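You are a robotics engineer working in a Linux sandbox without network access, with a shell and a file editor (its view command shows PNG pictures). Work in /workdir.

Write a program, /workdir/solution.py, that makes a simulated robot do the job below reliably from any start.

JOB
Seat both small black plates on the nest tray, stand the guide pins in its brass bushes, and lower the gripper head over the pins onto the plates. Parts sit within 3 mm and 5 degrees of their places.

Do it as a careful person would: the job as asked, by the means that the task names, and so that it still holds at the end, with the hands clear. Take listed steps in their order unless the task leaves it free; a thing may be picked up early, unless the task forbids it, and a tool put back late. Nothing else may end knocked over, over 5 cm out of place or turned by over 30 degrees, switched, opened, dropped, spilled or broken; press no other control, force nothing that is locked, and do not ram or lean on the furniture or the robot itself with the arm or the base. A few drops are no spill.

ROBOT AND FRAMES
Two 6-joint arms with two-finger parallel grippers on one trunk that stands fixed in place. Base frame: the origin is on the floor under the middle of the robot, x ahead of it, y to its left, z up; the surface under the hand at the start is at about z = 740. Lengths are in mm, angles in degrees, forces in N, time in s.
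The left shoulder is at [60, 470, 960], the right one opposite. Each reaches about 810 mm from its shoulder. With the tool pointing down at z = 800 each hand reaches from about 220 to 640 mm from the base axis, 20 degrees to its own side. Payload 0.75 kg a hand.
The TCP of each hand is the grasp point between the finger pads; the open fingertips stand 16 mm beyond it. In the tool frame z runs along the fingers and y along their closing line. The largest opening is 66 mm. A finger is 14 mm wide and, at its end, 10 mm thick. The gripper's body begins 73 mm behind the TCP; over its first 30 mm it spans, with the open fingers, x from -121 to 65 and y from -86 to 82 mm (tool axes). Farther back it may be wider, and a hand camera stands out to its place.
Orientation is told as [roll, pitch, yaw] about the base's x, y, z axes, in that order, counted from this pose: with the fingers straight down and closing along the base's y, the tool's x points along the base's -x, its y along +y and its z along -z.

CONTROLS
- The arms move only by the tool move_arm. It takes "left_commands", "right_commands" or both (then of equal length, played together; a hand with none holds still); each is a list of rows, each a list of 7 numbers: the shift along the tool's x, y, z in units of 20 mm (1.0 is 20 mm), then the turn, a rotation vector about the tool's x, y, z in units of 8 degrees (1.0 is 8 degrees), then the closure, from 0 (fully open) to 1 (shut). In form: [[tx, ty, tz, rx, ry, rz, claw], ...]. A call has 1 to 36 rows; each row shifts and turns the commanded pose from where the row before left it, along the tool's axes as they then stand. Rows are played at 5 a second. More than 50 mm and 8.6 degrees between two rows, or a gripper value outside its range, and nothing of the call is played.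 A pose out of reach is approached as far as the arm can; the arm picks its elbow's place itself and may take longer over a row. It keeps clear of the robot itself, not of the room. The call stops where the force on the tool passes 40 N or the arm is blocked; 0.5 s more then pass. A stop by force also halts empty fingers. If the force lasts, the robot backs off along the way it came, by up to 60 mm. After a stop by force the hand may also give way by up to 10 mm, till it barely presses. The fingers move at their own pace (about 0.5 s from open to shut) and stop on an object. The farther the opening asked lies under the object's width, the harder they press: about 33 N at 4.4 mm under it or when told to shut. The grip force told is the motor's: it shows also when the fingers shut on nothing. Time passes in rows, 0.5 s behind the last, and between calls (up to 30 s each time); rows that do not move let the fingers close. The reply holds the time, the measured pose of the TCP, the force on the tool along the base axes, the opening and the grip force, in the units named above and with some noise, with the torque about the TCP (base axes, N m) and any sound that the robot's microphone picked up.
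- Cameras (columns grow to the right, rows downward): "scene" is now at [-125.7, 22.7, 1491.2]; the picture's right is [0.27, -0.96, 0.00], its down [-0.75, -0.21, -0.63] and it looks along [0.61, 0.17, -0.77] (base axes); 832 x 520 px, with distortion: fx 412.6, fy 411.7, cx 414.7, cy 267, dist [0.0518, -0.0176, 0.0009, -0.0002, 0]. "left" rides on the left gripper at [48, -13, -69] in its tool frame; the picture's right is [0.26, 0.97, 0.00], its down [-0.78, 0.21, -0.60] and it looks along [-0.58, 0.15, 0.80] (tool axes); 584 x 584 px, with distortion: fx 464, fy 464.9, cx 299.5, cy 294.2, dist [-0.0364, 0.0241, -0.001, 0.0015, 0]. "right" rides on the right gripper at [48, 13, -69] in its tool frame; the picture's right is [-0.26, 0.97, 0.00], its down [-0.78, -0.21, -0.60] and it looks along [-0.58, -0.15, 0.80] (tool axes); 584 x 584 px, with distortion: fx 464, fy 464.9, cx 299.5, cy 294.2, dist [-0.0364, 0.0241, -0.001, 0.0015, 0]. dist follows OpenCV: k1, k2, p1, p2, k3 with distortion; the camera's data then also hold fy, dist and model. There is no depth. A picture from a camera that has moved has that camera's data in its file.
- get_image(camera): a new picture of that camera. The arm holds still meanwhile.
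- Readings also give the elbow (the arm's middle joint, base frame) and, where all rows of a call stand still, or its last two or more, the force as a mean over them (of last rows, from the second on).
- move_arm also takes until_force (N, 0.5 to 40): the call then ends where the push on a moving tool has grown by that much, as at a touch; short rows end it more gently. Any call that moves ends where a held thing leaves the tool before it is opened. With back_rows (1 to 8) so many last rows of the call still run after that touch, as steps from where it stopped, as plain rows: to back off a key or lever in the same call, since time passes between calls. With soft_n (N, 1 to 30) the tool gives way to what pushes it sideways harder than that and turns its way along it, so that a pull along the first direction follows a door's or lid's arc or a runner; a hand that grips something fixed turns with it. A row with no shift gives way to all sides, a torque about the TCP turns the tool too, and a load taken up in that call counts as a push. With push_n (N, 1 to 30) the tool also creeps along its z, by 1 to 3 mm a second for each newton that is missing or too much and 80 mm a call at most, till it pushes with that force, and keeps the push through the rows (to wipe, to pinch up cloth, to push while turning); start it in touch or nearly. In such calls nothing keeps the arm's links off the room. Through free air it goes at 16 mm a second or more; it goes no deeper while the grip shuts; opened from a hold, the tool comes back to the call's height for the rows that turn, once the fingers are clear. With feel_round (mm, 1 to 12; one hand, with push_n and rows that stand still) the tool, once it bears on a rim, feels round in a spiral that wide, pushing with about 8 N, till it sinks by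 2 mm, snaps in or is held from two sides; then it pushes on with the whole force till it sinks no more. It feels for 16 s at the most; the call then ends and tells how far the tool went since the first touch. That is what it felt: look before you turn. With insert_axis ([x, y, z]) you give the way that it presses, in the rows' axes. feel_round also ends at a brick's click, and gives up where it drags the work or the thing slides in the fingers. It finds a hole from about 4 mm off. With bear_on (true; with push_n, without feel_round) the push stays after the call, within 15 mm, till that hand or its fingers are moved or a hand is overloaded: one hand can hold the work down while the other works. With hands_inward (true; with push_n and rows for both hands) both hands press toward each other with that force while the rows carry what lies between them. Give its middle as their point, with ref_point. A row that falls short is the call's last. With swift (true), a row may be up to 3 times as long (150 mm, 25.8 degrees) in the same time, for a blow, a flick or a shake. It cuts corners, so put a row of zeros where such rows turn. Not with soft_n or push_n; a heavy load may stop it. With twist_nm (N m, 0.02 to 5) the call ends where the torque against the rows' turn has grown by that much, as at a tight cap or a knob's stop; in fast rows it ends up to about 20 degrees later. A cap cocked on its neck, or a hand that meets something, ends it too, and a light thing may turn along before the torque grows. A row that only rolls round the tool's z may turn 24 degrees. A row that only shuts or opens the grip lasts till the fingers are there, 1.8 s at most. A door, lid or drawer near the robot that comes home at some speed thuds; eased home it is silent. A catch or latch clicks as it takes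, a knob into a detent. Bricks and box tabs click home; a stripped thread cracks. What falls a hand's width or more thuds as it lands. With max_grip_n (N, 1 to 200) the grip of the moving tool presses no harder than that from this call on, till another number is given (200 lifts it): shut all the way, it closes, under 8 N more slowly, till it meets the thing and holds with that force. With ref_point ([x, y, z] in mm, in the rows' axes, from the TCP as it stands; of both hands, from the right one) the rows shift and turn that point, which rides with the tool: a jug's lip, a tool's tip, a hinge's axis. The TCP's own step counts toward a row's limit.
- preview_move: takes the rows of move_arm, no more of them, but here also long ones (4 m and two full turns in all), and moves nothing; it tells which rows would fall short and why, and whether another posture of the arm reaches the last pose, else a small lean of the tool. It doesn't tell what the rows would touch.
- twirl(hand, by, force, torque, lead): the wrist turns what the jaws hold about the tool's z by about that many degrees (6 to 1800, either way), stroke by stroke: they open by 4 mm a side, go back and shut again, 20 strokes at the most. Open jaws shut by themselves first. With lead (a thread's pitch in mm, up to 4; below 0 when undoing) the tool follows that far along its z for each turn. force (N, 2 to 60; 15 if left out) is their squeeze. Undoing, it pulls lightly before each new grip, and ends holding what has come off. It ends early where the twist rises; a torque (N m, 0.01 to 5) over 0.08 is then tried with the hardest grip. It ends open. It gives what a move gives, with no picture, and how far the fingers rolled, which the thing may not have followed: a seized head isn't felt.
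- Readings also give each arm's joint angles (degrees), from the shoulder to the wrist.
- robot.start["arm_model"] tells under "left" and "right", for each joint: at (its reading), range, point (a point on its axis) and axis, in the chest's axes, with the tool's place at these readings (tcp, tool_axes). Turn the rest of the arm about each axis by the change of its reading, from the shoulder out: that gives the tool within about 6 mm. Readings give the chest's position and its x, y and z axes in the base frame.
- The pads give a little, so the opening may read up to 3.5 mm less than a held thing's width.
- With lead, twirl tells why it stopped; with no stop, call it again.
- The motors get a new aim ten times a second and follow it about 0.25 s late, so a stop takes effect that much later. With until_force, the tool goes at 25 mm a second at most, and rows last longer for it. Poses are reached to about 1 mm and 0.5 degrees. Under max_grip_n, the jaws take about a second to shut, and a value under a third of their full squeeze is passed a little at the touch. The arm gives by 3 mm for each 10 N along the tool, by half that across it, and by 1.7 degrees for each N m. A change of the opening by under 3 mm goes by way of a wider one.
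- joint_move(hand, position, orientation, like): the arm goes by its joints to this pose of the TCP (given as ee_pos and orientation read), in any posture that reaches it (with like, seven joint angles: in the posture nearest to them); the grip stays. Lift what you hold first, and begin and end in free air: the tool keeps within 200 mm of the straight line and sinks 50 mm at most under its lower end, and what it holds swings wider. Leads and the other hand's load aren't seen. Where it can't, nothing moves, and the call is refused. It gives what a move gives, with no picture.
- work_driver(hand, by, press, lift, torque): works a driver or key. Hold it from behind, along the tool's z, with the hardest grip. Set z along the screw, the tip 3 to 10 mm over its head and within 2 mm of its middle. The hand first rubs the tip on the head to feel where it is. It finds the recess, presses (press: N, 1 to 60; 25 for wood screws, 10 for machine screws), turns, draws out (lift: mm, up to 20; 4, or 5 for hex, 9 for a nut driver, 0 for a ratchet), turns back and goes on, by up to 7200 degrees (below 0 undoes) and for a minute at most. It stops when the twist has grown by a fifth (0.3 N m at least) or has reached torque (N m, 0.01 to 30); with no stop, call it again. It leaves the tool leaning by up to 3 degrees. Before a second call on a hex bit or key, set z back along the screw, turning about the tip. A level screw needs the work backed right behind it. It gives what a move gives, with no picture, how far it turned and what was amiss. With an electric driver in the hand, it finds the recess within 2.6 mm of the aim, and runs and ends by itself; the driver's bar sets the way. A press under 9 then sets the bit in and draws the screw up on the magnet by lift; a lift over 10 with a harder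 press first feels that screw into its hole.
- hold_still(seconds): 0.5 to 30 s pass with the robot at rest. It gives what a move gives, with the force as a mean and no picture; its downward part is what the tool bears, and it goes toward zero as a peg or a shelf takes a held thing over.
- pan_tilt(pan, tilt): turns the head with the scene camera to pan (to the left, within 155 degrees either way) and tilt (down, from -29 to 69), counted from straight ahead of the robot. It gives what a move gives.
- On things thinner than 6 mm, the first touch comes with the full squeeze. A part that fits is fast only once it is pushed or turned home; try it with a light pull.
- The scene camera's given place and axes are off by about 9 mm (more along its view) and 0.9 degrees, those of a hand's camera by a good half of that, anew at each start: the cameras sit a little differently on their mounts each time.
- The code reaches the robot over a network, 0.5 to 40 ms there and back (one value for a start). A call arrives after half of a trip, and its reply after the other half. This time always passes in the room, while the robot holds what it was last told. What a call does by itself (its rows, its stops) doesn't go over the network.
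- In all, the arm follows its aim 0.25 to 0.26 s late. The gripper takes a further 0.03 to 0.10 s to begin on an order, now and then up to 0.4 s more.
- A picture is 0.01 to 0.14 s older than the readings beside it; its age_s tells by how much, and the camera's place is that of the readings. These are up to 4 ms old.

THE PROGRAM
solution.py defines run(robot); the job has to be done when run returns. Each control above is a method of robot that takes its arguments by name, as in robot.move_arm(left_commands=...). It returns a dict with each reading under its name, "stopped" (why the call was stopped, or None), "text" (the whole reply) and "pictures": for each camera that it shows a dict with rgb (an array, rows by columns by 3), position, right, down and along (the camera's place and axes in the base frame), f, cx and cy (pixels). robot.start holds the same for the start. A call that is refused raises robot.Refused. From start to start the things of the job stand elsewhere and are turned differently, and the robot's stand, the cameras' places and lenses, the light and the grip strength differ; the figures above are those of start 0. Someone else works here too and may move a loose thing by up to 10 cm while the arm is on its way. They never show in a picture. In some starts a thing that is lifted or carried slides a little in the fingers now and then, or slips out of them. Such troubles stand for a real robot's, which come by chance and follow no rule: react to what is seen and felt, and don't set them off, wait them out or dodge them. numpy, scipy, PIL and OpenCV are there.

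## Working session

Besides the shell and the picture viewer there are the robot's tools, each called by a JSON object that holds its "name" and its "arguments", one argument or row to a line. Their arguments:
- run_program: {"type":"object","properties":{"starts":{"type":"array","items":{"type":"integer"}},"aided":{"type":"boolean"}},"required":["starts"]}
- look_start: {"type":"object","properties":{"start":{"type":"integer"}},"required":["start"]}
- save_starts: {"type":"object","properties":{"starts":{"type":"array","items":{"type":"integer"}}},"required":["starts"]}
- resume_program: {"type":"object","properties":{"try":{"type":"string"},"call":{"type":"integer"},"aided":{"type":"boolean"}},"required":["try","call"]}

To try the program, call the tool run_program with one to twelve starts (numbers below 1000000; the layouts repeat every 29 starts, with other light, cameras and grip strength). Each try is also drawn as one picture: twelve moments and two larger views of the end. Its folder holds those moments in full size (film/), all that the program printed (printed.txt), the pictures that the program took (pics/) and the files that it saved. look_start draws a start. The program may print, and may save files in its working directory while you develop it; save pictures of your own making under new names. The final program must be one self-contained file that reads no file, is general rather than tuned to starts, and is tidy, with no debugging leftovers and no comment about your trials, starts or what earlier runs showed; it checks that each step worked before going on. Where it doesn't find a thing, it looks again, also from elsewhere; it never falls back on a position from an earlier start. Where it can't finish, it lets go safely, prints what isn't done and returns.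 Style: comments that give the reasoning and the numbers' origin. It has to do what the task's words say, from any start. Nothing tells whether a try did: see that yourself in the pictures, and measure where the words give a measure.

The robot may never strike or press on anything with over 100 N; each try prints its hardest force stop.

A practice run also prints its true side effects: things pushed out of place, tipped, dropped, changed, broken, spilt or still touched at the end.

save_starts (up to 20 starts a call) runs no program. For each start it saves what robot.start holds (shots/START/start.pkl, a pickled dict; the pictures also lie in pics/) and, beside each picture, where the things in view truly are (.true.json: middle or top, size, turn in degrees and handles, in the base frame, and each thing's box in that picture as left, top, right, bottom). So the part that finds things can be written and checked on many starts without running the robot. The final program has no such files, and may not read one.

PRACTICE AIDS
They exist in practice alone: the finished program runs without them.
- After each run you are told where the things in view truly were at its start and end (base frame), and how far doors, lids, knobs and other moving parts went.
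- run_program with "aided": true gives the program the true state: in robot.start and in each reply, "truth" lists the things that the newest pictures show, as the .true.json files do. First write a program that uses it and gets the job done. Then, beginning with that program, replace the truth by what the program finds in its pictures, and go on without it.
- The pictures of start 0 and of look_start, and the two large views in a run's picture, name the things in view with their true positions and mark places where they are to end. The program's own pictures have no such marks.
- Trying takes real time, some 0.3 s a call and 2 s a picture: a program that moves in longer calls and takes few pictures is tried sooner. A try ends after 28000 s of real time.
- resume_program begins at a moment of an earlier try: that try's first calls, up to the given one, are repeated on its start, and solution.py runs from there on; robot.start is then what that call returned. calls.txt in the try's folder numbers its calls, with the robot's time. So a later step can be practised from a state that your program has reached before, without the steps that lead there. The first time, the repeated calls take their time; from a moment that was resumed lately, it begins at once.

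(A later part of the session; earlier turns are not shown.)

{"name": "run_program", "arguments": {
  "starts": [0,1,2,3,5,6],
  "aided": true
}}

```text
start 0: the program ran to its end; ended at 246 s after 99 calls; force stops 0; side effects: none; picture: runs/023_start0/film.png
truly, at the start (base frame, mm): small black plate middle [563.0, 62.0, 744.0], turned -99.0 degrees; guide pin middle [277.0, 21.0, 792.0], turned -91.0 degrees; small black plate middle [345.0, -114.0, 752.0], turned -159.0 degrees; guide pin middle [327.0, 20.0, 792.0], turned -91.0 degrees; gripper head middle [567.0, 254.0, 793.0], turned 59.0 degrees; red plug middle [392.0, 401.0, 746.0], turned -90.0 degrees; nest tray middle [315.0, 190.0, 757.0], turned -90.0 degrees; blue plug middle [324.0, 401.0, 746.0], turned -90.0 degrees; parking stand middle [556.0, 193.0, 761.0], turned -90.0 degrees; pin block middle [302.0, 21.0, 752.0], turned -91.0 degrees; case middle [301.0, -176.0, 748.0], turned -106.0 degrees; yellow plug middle [256.0, 401.0, 746.0], turned -90.0 degrees; red plug middle [426.0, 491.0, 746.0], turned -90.0 degrees; blue plug middle [358.0, 491.0, 746.0], turned -90.0 degrees; yellow plug middle [290.0, 491.0, 746.0], turned -90.0 degrees; ribbed rest middle [455.0, 65.0, 748.0], turned -90.0 degrees
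truly, at the end (base frame, mm): small black plate middle [315.0, 222.0, 772.0], turned 90.0 degrees; guide pin middle [277.0, 21.0, 792.0], turned -91.0 degrees; small black plate middle [345.0, -114.0, 752.0], turned -159.0 degrees; guide pin middle [327.0, 20.0, 792.0], turned -91.0 degrees; gripper head middle [567.0, 254.0, 793.0], turned 59.0 degrees; blue plug middle [358.0, 491.0, 746.0], turned -90.0 degrees; yellow plug middle [290.0, 491.0, 746.0], turned -90.0 degrees; brown mailer middle [353.0, -465.0, 741.0], turned -90.0 degrees; brown mailer right outer wall middle [353.0, -578.0, 741.0], turned to -0.0 degrees (shut 90.0, open 0.0); brown mailer right front ear middle [280.0, -565.0, 741.0], turned to -0.0 degrees (shut 90.0, open 0.0); brown mailer front wall middle [279.0, -465.0, 741.0], turned to 0.0 degrees (shut 90.0, open 0.0); brown mailer right wall top middle [353.0, -610.0, 741.0], turned to -0.0 degrees (shut 90.0, open 0.0); red plug middle [426.0, 491.0, 746.0], turned -90.0 degrees; brown mailer right back ear middle [426.0, -565.0, 741.0], turned to 0.0 degrees (shut 90.0, open 0.0); blue plug middle [324.0, 401.0, 746.0], turned -90.0 degrees; brown mailer back wall middle [428.0, -465.0, 741.0], turned to -0.0 degrees (shut 90.0, open 0.0)
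truly, parts that move: brown mailer right outer wall turns from 90 (shut) to 0 (open) degrees: -0 at the start, -0 to -0 on the way, -0 at the end; brown mailer right front ear turns from 90 (shut) to 0 (open) degrees: -0 at the start, -0 to -0 on the way, -0 at the end; brown mailer front wall turns from 90 (shut) to 0 (open) degrees: 0 at the start, 0 to 0 on the way, 0 at the end; brown mailer right wall top turns from 90 (shut) to 0 (open) degrees: -0 at the start, -0 to -0 on the way, -0 at the end; brown mailer right back ear turns from 90 (shut) to 0 (open) degrees: 0 at the start, 0 to 0 on the way, 0 at the end; brown mailer back wall turns from 90 (shut) to 0 (open) degrees: -0 at the start, -0 to -0 on the way, -0 at the end; brown mailer right inner wall turns from 90 (shut) to 0 (open) degrees: -0 at the start, -0 to -0 on the way, -0 at the end; brown mailer left front ear turns from 90 (shut) to 0 (open) degrees: -0 at the start, -0 to -0 on the way, -0 at the end
Stopped because no hand can bring the plate to its place. Not in place: plate, pin, head.
calls 100 pics 26 cpu 64

start 1: the program ran to its end; ended at 510 s after 253 calls; force stops 0; side effects: none; picture: runs/023_start1/film.png
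truly, at the start (base frame, mm): small black plate middle [440.0, 177.0, 744.0], turned -21.0 degrees; guide pin middle [285.0, -30.0, 792.0], turned -71.0 degrees; small black plate middle [499.0, -63.0, 758.0], turned -162.0 degrees; guide pin middle [333.0, -14.0, 792.0], turned -71.0 degrees; gripper head middle [615.0, 158.0, 793.0], turned -90.0 degrees; red plug middle [392.0, 351.0, 746.0], turned -90.0 degrees; nest tray middle [315.0, 140.0, 757.0], turned -90.0 degrees; blue plug middle [324.0, 351.0, 746.0], turned -90.0 degrees; yellow plug middle [256.0, 351.0, 746.0], turned -90.0 degrees; pin block middle [309.0, -22.0, 752.0], turned -71.0 degrees; blue plug middle [358.0, 441.0, 746.0], turned -90.0 degrees; red plug middle [426.0, 441.0, 746.0], turned -90.0 degrees; yellow plug middle [290.0, 441.0, 746.0], turned -90.0 degrees; case middle [320.0, -205.0, 748.0], turned -87.0 degrees; parking stand middle [589.0, 102.0, 761.0], turned -99.0 degrees; ribbed rest middle [467.0, -36.0, 748.0], turned -80.0 degrees
truly, at the end (base frame, mm): small black plate middle [315.0, 108.0, 772.0], turned 90.0 degrees; guide pin middle [316.0, 56.0, 801.0], turned 89.0 degrees; small black plate middle [315.0, 172.0, 772.0], turned 90.0 degrees; guide pin middle [316.0, 224.0, 801.0], turned 95.0 degrees; gripper head middle [316.0, 139.0, 821.0], turned 90.0 degrees; brown mailer middle [353.0, -515.0, 741.0], turned -90.0 degrees; brown mailer front wall middle [279.0, -515.0, 741.0], turned to 0.0 degrees (shut 90.0, open 0.0); blue plug middle [358.0, 441.0, 746.0], turned -90.0 degrees; yellow plug middle [290.0, 441.0, 746.0], turned -90.0 degrees; brown mailer back wall middle [428.0, -515.0, 741.0], turned to -0.0 degrees (shut 90.0, open 0.0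); brown mailer right front ear middle [280.0, -615.0, 741.0], turned to -0.0 degrees (shut 90.0, open 0.0); brown mailer right outer wall middle [353.0, -628.0, 741.0], turned to -0.0 degrees (shut 90.0, open 0.0); brown mailer left front ear middle [280.0, -415.0, 741.0], turned to -0.0 degrees (shut 90.0, open 0.0); brown mailer left outer wall middle [353.0, -402.0, 741.0], turned to -0.0 degrees (shut 90.0, open 0.0); red plug middle [426.0, 441.0, 746.0], turned -90.0 degrees; brown mailer right back ear middle [426.0, -615.0, 741.0], turned to 0.0 degrees (shut 90.0, open 0.0)
truly, parts that move: brown mailer front wall turns from 90 (shut) to 0 (open) degrees: 0 at the start, 0 to 0 on the way, 0 at the end; brown mailer back wall turns from 90 (shut) to 0 (open) degrees: -0 at the start, -0 to -0 on the way, -0 at the end; brown mailer right front ear turns from 90 (shut) to 0 (open) degrees: -0 at the start, -0 to -0 on the way, -0 at the end; brown mailer left front ear turns from 90 (shut) to 0 (open) degrees: -0 at the start, -0 to -0 on the way, -0 at the end; brown mailer right outer wall turns from 90 (shut) to 0 (open) degrees: -0 at the start, -0 to -0 on the way, -0 at the end; brown mailer left outer wall turns from 90 (shut) to 0 (open) degrees: -0 at the start, -0 to -0 on the way, -0 at the end; brown mailer right back ear turns from 90 (shut) to 0 (open) degrees: 0 at the start, 0 to 0 on the way, 0 at the end; brown mailer left back ear turns from 90 (shut) to 0 (open) degrees: 0 at the start, 0 to 0 on the way, 0 at the end
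Trouble: the fingers didn't get hold of the plate.
The plates are seated, the pins stand in the bushes, and the head rests on the plates.
calls 254 pics 50 cpu 106

start 2: the program ran to its end; ended at 487 s after 249 calls; force stops 0; side effects: none; picture: runs/023_start2/film.png
truly, at the start (base frame, mm): small black plate middle [528.0, 161.0, 760.0], turned -101.0 degrees; guide pin middle [356.0, 92.0, 792.0], turned -86.0 degrees; small black plate middle [518.0, -18.0, 744.0], turned -61.0 degrees; guide pin middle [406.0, 95.0, 792.0], turned -86.0 degrees; gripper head middle [592.0, 287.0, 789.0], turned -17.0 degrees; red plug middle [442.0, 452.0, 746.0], turned -90.0 degrees; blue plug middle [374.0, 452.0, 746.0], turned -90.0 degrees; parking stand middle [542.0, 297.0, 761.0], turned -99.0 degrees; pin block middle [381.0, 94.0, 752.0], turned -86.0 degrees; nest tray middle [365.0, 240.0, 757.0], turned -90.0 degrees; yellow plug middle [306.0, 452.0, 746.0], turned -90.0 degrees; blue plug middle [408.0, 542.0, 746.0], turned -90.0 degrees; red plug middle [476.0, 542.0, 746.0], turned -90.0 degrees; yellow plug middle [340.0, 542.0, 746.0], turned -90.0 degrees; brown mailer left inner wall middle [403.0, -239.0, 741.0], turned to -0.0 degrees (shut 90.0, open 0.0); case middle [514.0, -121.0, 748.0], turned -51.0 degrees
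truly, at the end (base frame, mm): small black plate middle [365.0, 208.0, 772.0], turned -90.0 degrees; guide pin middle [364.0, 325.0, 801.0], turned -90.0 degrees; small black plate middle [365.0, 272.0, 772.0], turned 90.0 degrees; guide pin middle [364.0, 157.0, 801.0], turned -90.0 degrees; gripper head middle [364.0, 241.0, 821.0], turned 90.0 degrees; yellow plug middle [340.0, 542.0, 746.0], turned -90.0 degrees; brown mailer right front ear middle [330.0, -514.0, 741.0], turned to -0.0 degrees (shut 90.0, open 0.0); yellow plug middle [306.0, 452.0, 746.0], turned -90.0 degrees; blue plug middle [374.0, 452.0, 746.0], turned -90.0 degrees; brown mailer right outer wall middle [403.0, -527.0, 741.0], turned to -0.0 degrees (shut 90.0, open 0.0); blue plug middle [408.0, 542.0, 746.0], turned -90.0 degrees; brown mailer right wall top middle [403.0, -560.0, 741.0], turned to -0.0 degrees (shut 90.0, open 0.0); brown mailer front wall middle [329.0, -415.0, 741.0], turned to 0.0 degrees (shut 90.0, open 0.0); brown mailer right inner wall middle [403.0, -591.0, 741.0], turned to -0.0 degrees (shut 90.0, open 0.0); brown mailer middle [403.0, -415.0, 741.0], turned -90.0 degrees; red plug middle [442.0, 452.0, 746.0], turned -90.0 degrees
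truly, parts that move: brown mailer left inner wall turns from 90 (shut) to 0 (open) degrees: -0 at the start, -0 to -0 on the way, -0 at the end; brown mailer right front ear turns from 90 (shut) to 0 (open) degrees: -0 at the start, -0 to -0 on the way, -0 at the end; brown mailer right outer wall turns from 90 (shut) to 0 (open) degrees: -0 at the start, -0 to -0 on the way, -0 at the end; brown mailer right wall top turns from 90 (shut) to 0 (open) degrees: -0 at the start, -0 to -0 on the way, -0 at the end; brown mailer right inner wall turns from 90 (shut) to 0 (open) degrees: -0 at the start, -0 to -0 on the way, -0 at the end; brown mailer front wall turns from 90 (shut) to 0 (open) degrees: 0 at the start, 0 to 0 on the way, 0 at the end; brown mailer right back ear turns from 90 (shut) to 0 (open) degrees: 0 at the start, 0 to 0 on the way, 0 at the end; brown mailer back wall turns from 90 (shut) to 0 (open) degrees: -0 at the start, -0 to -0 on the way, -0 at the end
The plates are seated, the pins stand in the bushes, and the head rests on the plates.
calls 250 pics 49 cpu 105

start 3: the program ran to its end; ended at 513 s after 260 calls; force stops 0; side effects: none; picture: runs/023_start3/film.png
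truly, at the start (base frame, mm): small black plate middle [510.0, 149.0, 752.0], turned -179.0 degrees; guide pin middle [337.0, 27.0, 792.0], turned -79.0 degrees; small black plate middle [504.0, -91.0, 752.0], turned -113.0 degrees; guide pin middle [386.0, 37.0, 792.0], turned -79.0 degrees; gripper head middle [606.0, 98.0, 793.0], turned -78.0 degrees; nest tray middle [365.0, 190.0, 757.0], turned -90.0 degrees; blue plug middle [374.0, 401.0, 746.0], turned -90.0 degrees; yellow plug middle [306.0, 401.0, 746.0], turned -90.0 degrees; pin block middle [362.0, 32.0, 752.0], turned -79.0 degrees; red plug middle [442.0, 401.0, 746.0], turned -90.0 degrees; ribbed rest middle [499.0, 54.0, 748.0], turned -88.0 degrees; yellow plug middle [340.0, 491.0, 746.0], turned -90.0 degrees; blue plug middle [408.0, 491.0, 746.0], turned -90.0 degrees; parking stand middle [598.0, 152.0, 761.0], turned -78.0 degrees; case middle [484.0, -197.0, 748.0], turned -55.0 degrees; red plug middle [476.0, 491.0, 746.0], turned -90.0 degrees
truly, at the end (base frame, mm): small black plate middle [365.0, 222.0, 772.0], turned 90.0 degrees; guide pin middle [364.0, 106.0, 801.0], turned 91.0 degrees; small black plate middle [365.0, 158.0, 772.0], turned 90.0 degrees; guide pin middle [364.0, 274.0, 801.0], turned 82.0 degrees; gripper head middle [363.0, 190.0, 821.0], turned 90.0 degrees; yellow plug middle [340.0, 491.0, 746.0], turned -90.0 degrees; brown mailer right front ear middle [330.0, -565.0, 741.0], turned to -0.0 degrees (shut 90.0, open 0.0); brown mailer front wall middle [329.0, -465.0, 741.0], turned to 0.0 degrees (shut 90.0, open 0.0); blue plug middle [408.0, 491.0, 746.0], turned -90.0 degrees; brown mailer middle [403.0, -465.0, 741.0], turned -90.0 degrees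; brown mailer right outer wall middle [403.0, -578.0, 741.0], turned to -0.0 degrees (shut 90.0, open 0.0); yellow plug middle [306.0, 401.0, 746.0], turned -90.0 degrees; brown mailer right wall top middle [403.0, -610.0, 741.0], turned to -0.0 degrees (shut 90.0, open 0.0); blue plug middle [374.0, 401.0, 746.0], turned -90.0 degrees; brown mailer right inner wall middle [403.0, -641.0, 741.0], turned to -0.0 degrees (shut 90.0, open 0.0); red plug middle [476.0, 491.0, 746.0], turned -90.0 degrees
truly, parts that move: brown mailer left inner wall turns from 90 (shut) to 0 (open) degrees: -0 at the start, -0 to -0 on the way, -0 at the end; brown mailer right front ear turns from 90 (shut) to 0 (open) degrees: -0 at the start, -0 to -0 on the way, -0 at the end; brown mailer front wall turns from 90 (shut) to 0 (open) degrees: 0 at the start, 0 to 0 on the way, 0 at the end; brown mailer right outer wall turns from 90 (shut) to 0 (open) degrees: -0 at the start, -0 to -0 on the way, -0 at the end; brown mailer right wall top turns from 90 (shut) to 0 (open) degrees: -0 at the start, -0 to -0 on the way, -0 at the end; brown mailer right inner wall turns from 90 (shut) to 0 (open) degrees: -0 at the start, -0 to -0 on the way, -0 at the end; brown mailer right back ear turns from 90 (shut) to 0 (open) degrees: 0 at the start, 0 to 0 on the way, 0 at the end; brown mailer left front ear turns from 90 (shut) to 0 (open) degrees: -0 at the start, -0 to -0 on the way, -0 at the end
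Trouble: a straight move leaves the left arm's reach.
The plates are seated, the pins stand in the bushes, and the head rests on the plates.
calls 261 pics 52 cpu 103

start 5: the program ran to its end; ended at 493 s after 237 calls; force stops 0; side effects: none; picture: runs/023_start5/film.png
truly, at the start (base frame, mm): small black plate middle [467.0, 227.0, 746.0], turned 69.0 degrees; guide pin middle [287.0, 65.0, 792.0], turned -98.0 degrees; small black plate middle [430.0, -1.0, 744.0], turned -84.0 degrees; guide pin middle [337.0, 57.0, 792.0], turned -98.0 degrees; gripper head middle [663.0, 203.0, 789.0], turned 113.0 degrees; red plug middle [392.0, 452.0, 746.0], turned -90.0 degrees; case middle [320.0, -105.0, 748.0], turned -87.0 degrees; nest tray middle [315.0, 240.0, 757.0], turned -90.0 degrees; case middle [440.0, -105.0, 748.0], turned -92.0 degrees; pin block middle [312.0, 61.0, 752.0], turned -98.0 degrees; blue plug middle [324.0, 452.0, 746.0], turned -90.0 degrees; parking stand middle [591.0, 209.0, 761.0], turned -125.0 degrees; red plug middle [426.0, 542.0, 746.0], turned -90.0 degrees; yellow plug middle [256.0, 452.0, 746.0], turned -90.0 degrees; blue plug middle [358.0, 542.0, 746.0], turned -90.0 degrees; brown mailer left inner wall middle [353.0, -239.0, 741.0], turned to -0.0 degrees (shut 90.0, open 0.0)
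truly, at the end (base frame, mm): small black plate middle [315.0, 272.0, 772.0], turned 90.0 degrees; guide pin middle [315.0, 156.0, 801.0], turned 84.0 degrees; small black plate middle [315.0, 208.0, 772.0], turned 90.0 degrees; guide pin middle [314.0, 323.0, 801.0], turned 91.0 degrees; gripper head middle [314.0, 239.0, 821.0], turned -90.0 degrees; yellow plug middle [290.0, 542.0, 746.0], turned -90.0 degrees; blue plug middle [358.0, 542.0, 746.0], turned -90.0 degrees; brown mailer right outer wall middle [353.0, -527.0, 741.0], turned to -0.0 degrees (shut 90.0, open 0.0); brown mailer right wall top middle [353.0, -560.0, 741.0], turned to -0.0 degrees (shut 90.0, open 0.0); blue plug middle [324.0, 452.0, 746.0], turned -90.0 degrees; brown mailer right front ear middle [280.0, -514.0, 741.0], turned to -0.0 degrees (shut 90.0, open 0.0); brown mailer right inner wall middle [353.0, -591.0, 741.0], turned to -0.0 degrees (shut 90.0, open 0.0); yellow plug middle [256.0, 452.0, 746.0], turned -90.0 degrees; red plug middle [392.0, 452.0, 746.0], turned -90.0 degrees; brown mailer right back ear middle [426.0, -514.0, 741.0], turned to 0.0 degrees (shut 90.0, open 0.0); red plug middle [426.0, 542.0, 746.0], turned -90.0 degrees
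truly, parts that move: brown mailer left inner wall turns from 90 (shut) to 0 (open) degrees: -0 at the start, -0 to -0 on the way, -0 at the end; brown mailer right outer wall turns from 90 (shut) to 0 (open) degrees: -0 at the start, -0 to -0 on the way, -0 at the end; brown mailer right wall top turns from 90 (shut) to 0 (open) degrees: -0 at the start, -0 to -0 on the way, -0 at the end; brown mailer right front ear turns from 90 (shut) to 0 (open) degrees: -0 at the start, -0 to -0 on the way, -0 at the end; brown mailer right inner wall turns from 90 (shut) to 0 (open) degrees: -0 at the start, -0 to -0 on the way, -0 at the end; brown mailer right back ear turns from 90 (shut) to 0 (open) degrees: 0 at the start, 0 to 0 on the way, 0 at the end; brown mailer front wall turns from 90 (shut) to 0 (open) degrees: 0 at the start, 0 to 0 on the way, 0 at the end; brown mailer back wall turns from 90 (shut) to 0 (open) degrees: -0 at the start, -0 to -0 on the way, -0 at the end
Trouble: the fingers didn't get hold of the plate.
The plates are seated, the pins stand in the bushes, and the head rests on the plates.
calls 238 pics 49 cpu 108

start 6: the program ran to its end; ended at 705 s after 441 calls; force stops 0; side effects: none; picture: runs/023_start6/film.png
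truly, at the start (base frame, mm): small black plate middle [343.0, -209.0, 753.0], turned 0.0 degrees; guide pin middle [326.0, -83.0, 792.0], turned -85.0 degrees; small black plate middle [530.0, -160.0, 744.0], turned 102.0 degrees; guide pin middle [376.0, -78.0, 792.0], turned -85.0 degrees; gripper head middle [535.0, 187.0, 785.0], turned -112.0 degrees; nest tray middle [365.0, 90.0, 757.0], turned -90.0 degrees; pin block middle [351.0, -81.0, 752.0], turned -85.0 degrees; case middle [337.0, -289.0, 748.0], turned -70.0 degrees; case middle [490.0, -255.0, 748.0], turned -92.0 degrees; ribbed rest middle [505.0, -35.0, 748.0], turned -90.0 degrees; blue plug middle [374.0, 301.0, 746.0], turned -90.0 degrees; yellow plug middle [306.0, 301.0, 746.0], turned -90.0 degrees; parking stand middle [605.0, 95.0, 761.0], turned -90.0 degrees; red plug middle [442.0, 301.0, 746.0], turned -90.0 degrees; brown mailer left inner wall middle [403.0, -389.0, 741.0], turned to -0.0 degrees (shut 90.0, open 0.0); brown mailer left wall top middle [403.0, -420.0, 741.0], turned to -0.0 degrees (shut 90.0, open 0.0)
truly, at the end (base frame, mm): small black plate middle [365.0, 58.0, 772.0], turned -90.0 degrees; guide pin middle [593.0, -128.0, 746.0], turned -1.0 degrees; small black plate middle [451.0, -171.0, 744.0], turned 102.0 degrees; guide pin middle [554.0, -164.0, 746.0], turned 0.0 degrees; gripper head middle [535.0, 187.0, 785.0], turned -112.0 degrees; brown mailer front wall middle [329.0, -565.0, 741.0], turned to 0.0 degrees (shut 90.0, open 0.0); brown mailer left front ear middle [330.0, -465.0, 741.0], turned to -0.0 degrees (shut 90.0, open 0.0); brown mailer middle [403.0, -565.0, 741.0], turned -90.0 degrees; brown mailer left outer wall middle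 [403.0, -452.0, 741.0], turned to -0.0 degrees (shut 90.0, open 0.0); yellow plug middle [340.0, 391.0, 746.0], turned -90.0 degrees; brown mailer left wall top middle [403.0, -420.0, 741.0], turned to -0.0 degrees (shut 90.0, open 0.0); blue plug middle [408.0, 391.0, 746.0], turned -90.0 degrees; brown mailer right front ear middle [330.0, -665.0, 741.0], turned to -0.0 degrees (shut 90.0, open 0.0); brown mailer left inner wall middle [403.0, -389.0, 741.0], turned to -0.0 degrees (shut 90.0, open 0.0); brown mailer back wall middle [478.0, -565.0, 741.0], turned to -0.0 degrees (shut 90.0, open 0.0); brown mailer left back ear middle [476.0, -465.0, 741.0], turned to 0.0 degrees (shut 90.0, open 0.0)
truly, parts that move: brown mailer left inner wall turns from 90 (shut) to 0 (open) degrees: -0 at the start, -0 to -0 on the way, -0 at the end; brown mailer left wall top turns from 90 (shut) to 0 (open) degrees: -0 at the start, -0 to -0 on the way, -0 at the end; brown mailer front wall turns from 90 (shut) to 0 (open) degrees: 0 at the start, 0 to 0 on the way, 0 at the end; brown mailer left front ear turns from 90 (shut) to 0 (open) degrees: -0 at the start, -0 to -0 on the way, -0 at the end; brown mailer left outer wall turns from 90 (shut) to 0 (open) degrees: -0 at the start, -0 to -0 on the way, -0 at the end; brown mailer right front ear turns from 90 (shut) to 0 (open) degrees: -0 at the start, -0 to -0 on the way, -0 at the end; brown mailer left back ear turns from 90 (shut) to 0 (open) degrees: 0 at the start, 0 to 0 on the way, 0 at the end; brown mailer back wall turns from 90 (shut) to 0 (open) degrees: -0 at the start, -0 to -0 on the way, -0 at the end
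Trouble: the pin can't be put down as it is held.
Trouble: the pin can't be put down as it is held.
Trouble: the pin can't be put down as it is held.
Trouble: the pin can't be put down as it is held.
Trouble: the pin can't be put down as it is held.
Trouble: the pin can't be put down as it is held.
Trouble: the pin can't be put down as it is held.
Trouble: the pin can't be put down as it is held.
Trouble: the pin can't be put down as it is held.
Trouble: the pin can't be put down as it is held.
Trouble: the pin can't be put down as it is held.
Trouble: the pin can't be put down as it is held.
Trouble: the pin can't be put down as it is held.
Trouble: the pin can't be put down as it is held.
Trouble: the pin can't be put down as it is held.
Trouble: the pin can't be put down as it is held.
Trouble: the pin can't be put down as it is held.
Trouble: the pin can't be put down as it is held.
Trouble: the pin can't be put down as it is held.
Trouble: the pin can't be put down as it is held.
Trouble: the pin can't be put down as it is held.
Trouble: the pin can't be put down as it is held.
Trouble: the pin can't be put down as it is held.
Trouble: the pin can't be put down as it is held.
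Trouble: the pin can't be put down as it is held.
Trouble: the pin can't be put down as it is held.
Trouble: the pin can't be put down as it is held.
Trouble: the pin can't be put down as it is held.
Trouble: the pin can't be put down as it is held.
Trouble: the pin can't be put down as it is held.
Trouble: the pin can't be put down as it is held.
Trouble: the pin can't be put down as it is held.
Trouble: the pin can't be put down as it is held.
Trouble: the pin can't be put down as it is held.
Trouble: the pin can't be put down as it is held.
Trouble: the pin can't be put down as it is held.
Trouble: the pin can't be put down as it is held.
Trouble: the pin can't be put down as it is held.
Trouble: the pin can't be put down as it is held.
Trouble: the pin can't be put down as it is held.
Trouble: the pin can't be put down as it is held.
Trouble: the pin can't be put down as it is held.
Trouble: the pin can't be put down as it is held.
Trouble: the pin can't be put down as it is held.
Trouble: the pin can't be put down as it is held.
Trouble: the pin can't be put down as it is held.
Trouble: the pin can't be put down as it is held.
Trouble: the pin can't be put down as it is held.
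Stopped because too much has gone wrong. Not in place: plate, pin, head.
calls 442 pics 114 cpu 206
```

```bash
cd /workdir && ls && ls runs | tail -20 && wc -l src/*.py
```

```text
T5.pkl
T5b.pkl
__pycache__
ba.pkl
base.py
build.sh
cal8.pkl
crop.py
dev.py
ev.py
exp_band.py
exp_close.py
exp_data.py
exp_fine.py
exp_first.py
exp_hand.py
exp_lift.py
exp_noise.py
exp_survey.py
exp_touch.py
fitshape.py
grid.py
kin.py
lib.py
mont.py
pics
pv.py
runs
shots
show.py
sight.pkl
solution.py
src
start0
sub.py
t1.py
t10.py
t11.py
t12.py
t13.py
t14.py
t15.py
t16.py
t17.py
t18.py
t19.py
t2.py
t20.py
t21.py
t22.py
t23.py
t24.py
t25.py
t26.py
t27.py
t28.py
t29.py
t3.py
t30.py
t31.py
t32.py
t33.py
t34.py
t35.py
t36.py
t37.py
t38.py
t4.py
t5.py
t6.py
t7.py
t8.py
t9.py
truth.pkl
v
vis0.py
013_start9
014_start25
014_start26
015_start4
016_start4
017_start4
018_start4
019_start4
020_start4
021_start21
021_start4
021_start5
022_start17
022_start4
023_start0
023_start1
023_start2
023_start3
023_start5
023_start6
   94 src/10_geom.py
  137 src/12_shapes.py
   41 src/14_things.py
  233 src/16_vision.py
   46 src/17_find.py
   49 src/18_hand.py
   72 src/19_linkage.py
  161 src/20_arm.py
  103 src/30_room.py
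  199 src/35_plan.py
  236 src/40_cell.py
  283 src/50_job.py
   36 src/dev_rec.py
 1690 total
```

```bash
cd /workdir && cat src/50_job.py
```

```text
# ---------------------------------------------------------------- picking up and putting down

# How far over its place a part is lined up: just clear of the boss, the bush or the pins' tops.
ENTRY = {PLATE: 7.0, PIN: 25.0, HEAD: 42.0}
# How much higher it arrives, since it may have slid down in the fingers on the way.
SPARE = {PLATE: 12.0, PIN: 25.0, HEAD: 22.0}
# How far it may be from its place when it is let go, and how far afterwards: sideways, in height and in tilt.
# A plate that isn't over its boss rides 1 mm high or more; a pin or the head that has entered slides on by itself.
ENTERED = {PLATE: (1.3, 0.7), PIN: (3.5, 8.0), HEAD: (4.0, 8.0)}
SEATED = {PLATE: (1.6, 1.2, 1.2), PIN: (2.8, 5.0, 3.5), HEAD: (2.8, 2.5, 2.0)}
# Where a part that doesn't go in is offered next, in mm from where it should.
TRIES = [(0, 0), (0, 0), (1, 0), (-1, 0), (0, 1), (0, -1)]
TOUCH = 10.0  # N: over what friction puts into the force reading during a short move
MOST_STEPS = 80  # the job takes ten without troubles


def sits(thing, goal):
    """Whether a part is in the place goal, whichever way round."""
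    sideways, height, tilt = SEATED[thing.shape]
    off = thing.middle - carry(goal, thing.shape.middle)
    axis = 2 if thing.shape is PIN else 0
    return (np.linalg.norm(off[:2]) < sideways and abs(off[2]) < height and abs(thing.pose[2, 2]) > np.cos(np.radians(tilt))
            and abs(thing.pose[:3, axis] @ goal[:3, axis]) > np.cos(np.radians(4)))


def squared(T):
    """A thing's pose in the tool frame, turned about the TCP till it lies flat against the pads."""
    across = max([*T[:3, :3].T, *-T[:3, :3].T], key=lambda axis: axis[1])
    return turn(unit(np.cross(across, (0, 1, 0))) * angle(across, np.array([0, 1, 0]))) @ T


class Job(Cell):
    """Brings the parts to their places."""

    def __init__(self, robot):
        super().__init__(robot)
        self.busy, self.plan = self.arms["left"], None

    def goals(self, shape):
        return [self.tray.pose @ place for place in PLACES[shape]]

    def placed(self, thing):
        return any(sits(thing, goal) for goal in self.goals(thing.shape))

    def vacant(self, shape):
        return [goal for goal in self.goals(shape) if not any(sits(thing, goal) for thing in self.of(shape))]

    def in_the_way(self, thing, T):
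        """A part that would lie on the thing, or in it, at the pose T; else None."""
        for other in [other for shape in PLACES for other in self.of(shape) if other is not thing]:
            near = np.linalg.norm(other.middle - carry(T, thing.shape.middle)) < 200
            if near and (other.shape is HEAD or not self.placed(other)):
                if Relief([other]).clearance(carry(T, thing.shape.cloud), 2) < -3 or (
                        self.placed(other) and np.allclose(T[:2, 3], self.tray.pose[:2, 3], atol=100)):
                    return other
        return None

    def choose(self, shape):
        """The next thing to take for this step of the job, and the stance for it. Sets the plan."""
        loose, goals = [thing for thing in self.of(shape) if not self.placed(thing)], self.vacant(shape)
        if not loose:
            raise GiveUp("a %s can't be found" % shape.name)
        plans = {(thing, i): Plan(shape, goal, self.arms.values(), self.others(thing), self.tray)
                 for thing in loose for i, goal in enumerate(goals)}
        blocked = {(thing, i): self.in_the_way(thing, thing.pose) or self.in_the_way(thing, goals[i]) for thing, i in plans}
        costs = {move: min(plan.pick(move[0].pose, regrip=False)[0], 3 * REGRIP) for move, plan in plans.items()}

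        def urgency(move):
            """Pair things and places for the least cost in all. The harder goes first, while the tray is free to regrip on."""
            rest = sum(cost for other, cost in costs.items() if other[0] is not move[0] and other[1] != move[1])
            return round(costs[move] + rest, 3), -costs[move]

        for thing, i in sorted([move for move in plans if not blocked[move]], key=urgency):
            self.plan = plans[thing, i]
            cost, pick = self.plan.pick(thing.pose)
            note('PLAN', shape.name, i, cost, pick and (pick.arm.side, round(pick.grip.width), round(angle((pick.pose @ pick.grip.pose)[:3, 2], -UP)), pick.opening))  # DEV
            if pick:
                return thing, pick
        for thing in filter(None, blocked.values()):
            self.plan = Plan(thing.shape, self.goals(thing.shape)[0], self.arms.values(), self.others(thing), self.tray)
            self.plan.direct = False
            pick = self.plan.pick(thing.pose)[1]
            note('CLEAR', thing.shape.name, bool(pick))  # DEV
            if pick:
                return thing, pick
        raise GiveUp("no hand can bring the %s to its place" % shape.name)

    def pick(self, thing, stance):
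        """Take a thing up, unless it turns out to lie otherwise than the stance was made for."""
        arm, grip, shape = stance.arm, stance.grip, thing.shape
        self.busy = arm
        arm.open(stance.opening)
        self.travel(arm, stance.pose @ grip.pose @ shift(0, 0, -grip.approach))
        # Seen from here, the thing's pose also makes up for what is left of the arm's error in this posture.
        view = self.picture(arm)
        seen = refine(Thing(shape, stance.pose), [view], (16, 8, 4, 2), (3, 3, 1.5, 1.5, 1.5, 3), self.others(thing))
        keep('hover', view, [seen]); note('hover', shape.name, seen.score, seen.support, 'moved', seen.middle - thing.middle, truth(shape.name, seen.middle))  # DEV
        if seen.score < FAIR_SCORE[shape]:
            raise Mishap("the %s is no longer where it was" % shape.name)
        tool = seen.pose @ grip.pose
        if gap(tool, stance.pose @ grip.pose)[0] > 6:
            thing.pose = seen.pose
            return
        near = tool @ shift(0, 0, -grip.overlap)
        arm.line(near)
        arm.settle(near, tolerance=1.2, tries=4)
        free = arm.line(tool, step=5, until_force=TOUCH)
        if free and (arm.tool[2, 3] > tool[2, 3] + 1 or np.linalg.norm(arm.miss(arm.q, tool, (0, 0, 0))) > 1.5):
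            arm.correct(tool, (0, 0, 0), until_force=TOUCH)
        note('down', arm.miss(arm.q, tool, (0, 0, 0)) / MISS_WEIGHTS, arm.force)  # DEV
        if gap(arm.tool, tool)[0] < 5:
            arm.open(0)
        note('shut', arm.width, arm.force)  # DEV
        if not grip.width - (12 if grip.rough else 4) < arm.width < grip.width + 2.5 or arm.width < 5:
            arm.open(stance.opening)
            arm.line(tool @ shift(0, 0, -grip.approach), step=10)
            raise Mishap("the fingers didn't get hold of the %s" % shape.name)
        self.things.remove(thing)
        arm.load, arm.holding = Thing(shape, inverse(arm.tool) @ seen.pose), arm.width
        arm.load.pose[1, 3] -= (arm.load.pose @ grip.pose)[1, 3]  # the pads have brought it to their middle
        arm.lift(arm.tool[2, 3] + LIFT)

    def check_load(self, arm):
        """Measure how the load lies in the fingers, as it may have slid. Returns the view."""
        view = self.picture(arm)
        if arm.lost():
            raise Mishap("the %s slipped out of the fingers" % arm.load.shape.name)
        own = view.at(arm.mount)
        own.uncover()
        hand, shape = [Thing(fingers(arm.width)[0], np.eye(4))], arm.load.shape

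        def fitted(T):
            return refine(Thing(shape, T), [own], (24, 12, 6, 3), (4, 0.8, 4, 1.5, 5, 1.5), hand)

        seen = fitted(arm.load.pose)
        first = seen.score  # DEV
        if seen.score < max(arm.load.score - 0.06, FAIR_SCORE[shape] + 0.15):
            down = unit(arm.tool[2, :3] * (-1, 0, -1))
            guesses = [shift(slide * down) @ shift(0, 0, 8) @ turn(0, tilt, 0) @ shift(0, 0, -8) @ T
                       for T in (arm.load.pose, squared(arm.load.pose)) for tilt in (0, 10, -10, 22, -22, 36, -36)
                       for slide in ((0, 6) if shape is PLATE else (0, 8, 16, 26, 38))]
            best = max(map(fitted, guesses), key=lambda thing: thing.score)
            seen = best if best.score > seen.score + 0.04 else seen
        keep('held', own, [seen]); note('held', first, seen.score, seen.support, 'w', arm.width, numbers(seen.pose @ inverse(arm.load.pose)), carry(arm.tool, seen.middle), truth(seen.shape.name, carry(arm.tool, seen.middle)))  # DEV
        arm.load = seen
        return view

    def deliver(self, arm):
        """Carry the load to its goal or to a spot for a new grip, as it now lies in the fingers."""
        self.check_load(arm)
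        shape = arm.load.shape
        rough = arm.load.score < FAIR_SCORE[shape] or shape is not PIN and gap(arm.load.pose, squared(arm.load.pose))[1] > 5
        stance = self.plan.put((arm, Grip(shape, inverse(arm.load.pose), arm.width + 2, rough=rough)))
        if stance is None:
            raise Mishap("the %s can't be put down as it is held" % shape.name)
        note('PUT', stance.final, stance.cost, stance.opening, carry(stance.pose, shape.middle) - self.tray.pose[:3, 3])  # DEV
        entry = ENTRY[shape] if stance.final else 8.0
        above = shift((entry + SPARE[shape]) * UP) @ stance.pose @ stance.grip.pose
        self.travel(arm, above)
        for offset in TRIES:
            view = self.check_load(arm)
            if max(gap(arm.load.pose @ stance.grip.pose, np.eye(4))) > 5:
                return
            goal = self.tray_error(view, [Thing(shape, arm.tool @ arm.load.pose)]) @ stance.pose
            off = self.lower(arm, shift(*offset, 0) @ goal, entry) + (*offset, 0)
            sideways, height = ENTERED[shape] if stance.final else (np.inf, 5.0)
            if np.linalg.norm(off[:2]) < sideways + np.linalg.norm(offset) / 2 and off[2] < height:
                return self.release(arm, stance)
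            arm.lift(above[2, 3])
        self.plan.direct = False
        raise Mishap("the %s doesn't go in" % shape.name)

    def tray_error(self, view, also=()):
        """What turns a true pose near the tray into the one at which this view has it."""
        tray = refine(self.tray, [view], (12, 6, 3, 2), (1.5, 1.5, 1.5, 0.3, 0.3, 0.3), self.things + list(also))
        keep('tray', view, [tray, *also]); note('tray', tray.score, tray.support, numbers(inverse(self.tray.pose) @ tray.pose))  # DEV
        return tray.pose @ inverse(self.tray.pose) if tray.score > 0.6 and tray.support > 50 else np.eye(4)

    def lower(self, arm, goal, entry):
        """Line the load up over a pose and let it down till it touches. Returns how far off it then is."""
        point = arm.load.pose[:3, 3] if arm.load.shape is not PIN else min(
            carry(arm.load.pose, [(0, 0, 0), (0, 0, PIN_LENGTH)]), key=lambda end: carry(arm.tool, end)[2])
        tool = goal @ inverse(arm.load.pose)
        arm.line(shift(entry * UP) @ tool, step=10)
        arm.settle(shift(entry * UP) @ tool, point)
        note('near', arm.miss(arm.q, tool, point) / MISS_WEIGHTS, arm.force)  # DEV
        left = entry
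        for _ in range(3):
            arm.line(shift(-3 * UP) @ tool, step=4, until_force=TOUCH)
            off = carry(arm.tool, point) - carry(tool, point)
            note('down', arm.miss(arm.q, tool, point) / MISS_WEIGHTS, arm.force)  # DEV
            if off[2] < 0.5 or left - off[2] < 1 or arm.lost():
                break
            left = off[2]
        return off

    def release(self, arm, stance):
        """Let go, back away, and see where the thing has come to rest."""
        shape = arm.load.shape
        arm.open(stance.opening)
        arm.load = None
        self.things.append(Thing(shape, stance.pose))
        arm.line(arm.tool @ shift(0, 0, -stance.grip.approach), step=10)
        view = self.picture(arm)
        thing, view = self.things[-1], view.at(inverse(self.tray_error(view)) @ view.camera)
        seen = refine(thing, [view], (16, 8, 4, 2), (2, 2, 3, 1.5, 1.5, 3), self.others(thing))
        keep('after', view, [seen]); note('after', seen.score, seen.support, seen.middle - thing.middle, 'tilt', angle(seen.pose[:3, 2], stance.pose[:3, 2]), sits(seen, stance.pose), truth(shape.name, seen.middle))  # DEV
        if not (stance.final and sits(seen, stance.pose)):
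            thing.pose = seen.pose
        if seen.score < FAIR_SCORE[shape]:
            raise Mishap("the %s isn't where it was put" % shape.name)

    def recover(self):
        arm = self.busy
        arm.rest()
        if arm.lost():
            arm.load = None
        if arm.load:
            arm.lift(arm.tool[2, 3] + 20)
        else:
            spot = arm.tool[:3, 3]
            arm.lift(spot[2] + 20)
            arm.open(OPENING)
            self.look_round(arm, spot)

    def undone(self):
        return [shape for shape in PLACES if self.vacant(shape)]

    def work(self):
        """Do the steps in their order, each time the first that isn't done, till a last look finds all in place."""
        trouble = False
        for _ in range(MOST_STEPS):
            try:
                if trouble:
                    self.recover()
                    trouble = False
                if self.busy.load:
                    self.deliver(self.busy)
                elif self.undone():
                    self.pick(*self.choose(self.undone()[0]))
                else:
                    self.busy.open(OPENING)
                    self.look_round(self.busy, self.tray.middle)
                    if not self.undone():
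                        return
            except (Mishap, self.robot.Refused) as mishap:
                print("Trouble: %s." % mishap)
                note('MISHAP', str(mishap))  # DEV
                trouble = True
        raise GiveUp("too much has gone wrong")

    def clear_away(self):
        """Set down what is still held, and take the hands out of the way."""
        arm = self.busy
        if arm.load:
            height = Relief(self.others(None)).clearance(carry(arm.tool, arm.load.cloud), 0)
            arm.line(shift(-(height + 5) * UP) @ arm.tool, step=4, until_force=TOUCH)
            arm.open(min(arm.width + 12, OPENING))
            arm.load = None
            arm.line(arm.tool @ shift(0, 0, -60), step=10)
        for arm in self.arms.values():
            self.travel(arm, PARKED[arm.side])


def run(robot):
    job = Job(robot)
    try:
        for arm in job.arms.values():
            arm.swing(arm.solve(PARKED[arm.side]))
        job.find_tray()
        job.search(job.calibrate())
        job.work()
        print("The plates are seated, the pins stand in the bushes, and the head rests on the plates.")
    except (GiveUp, Mishap, robot.Refused) as reason:
        undone = job.undone() if job.tray else PLACES
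        print("Stopped because %s. Not in place: %s." % (reason, ", ".join(shape.name for shape in undone)))
    try:
        if job.tray:
            job.clear_away()
    except (Mishap, robot.Refused) as reason:
        print("The hands aren't parked: %s." % reason)
```

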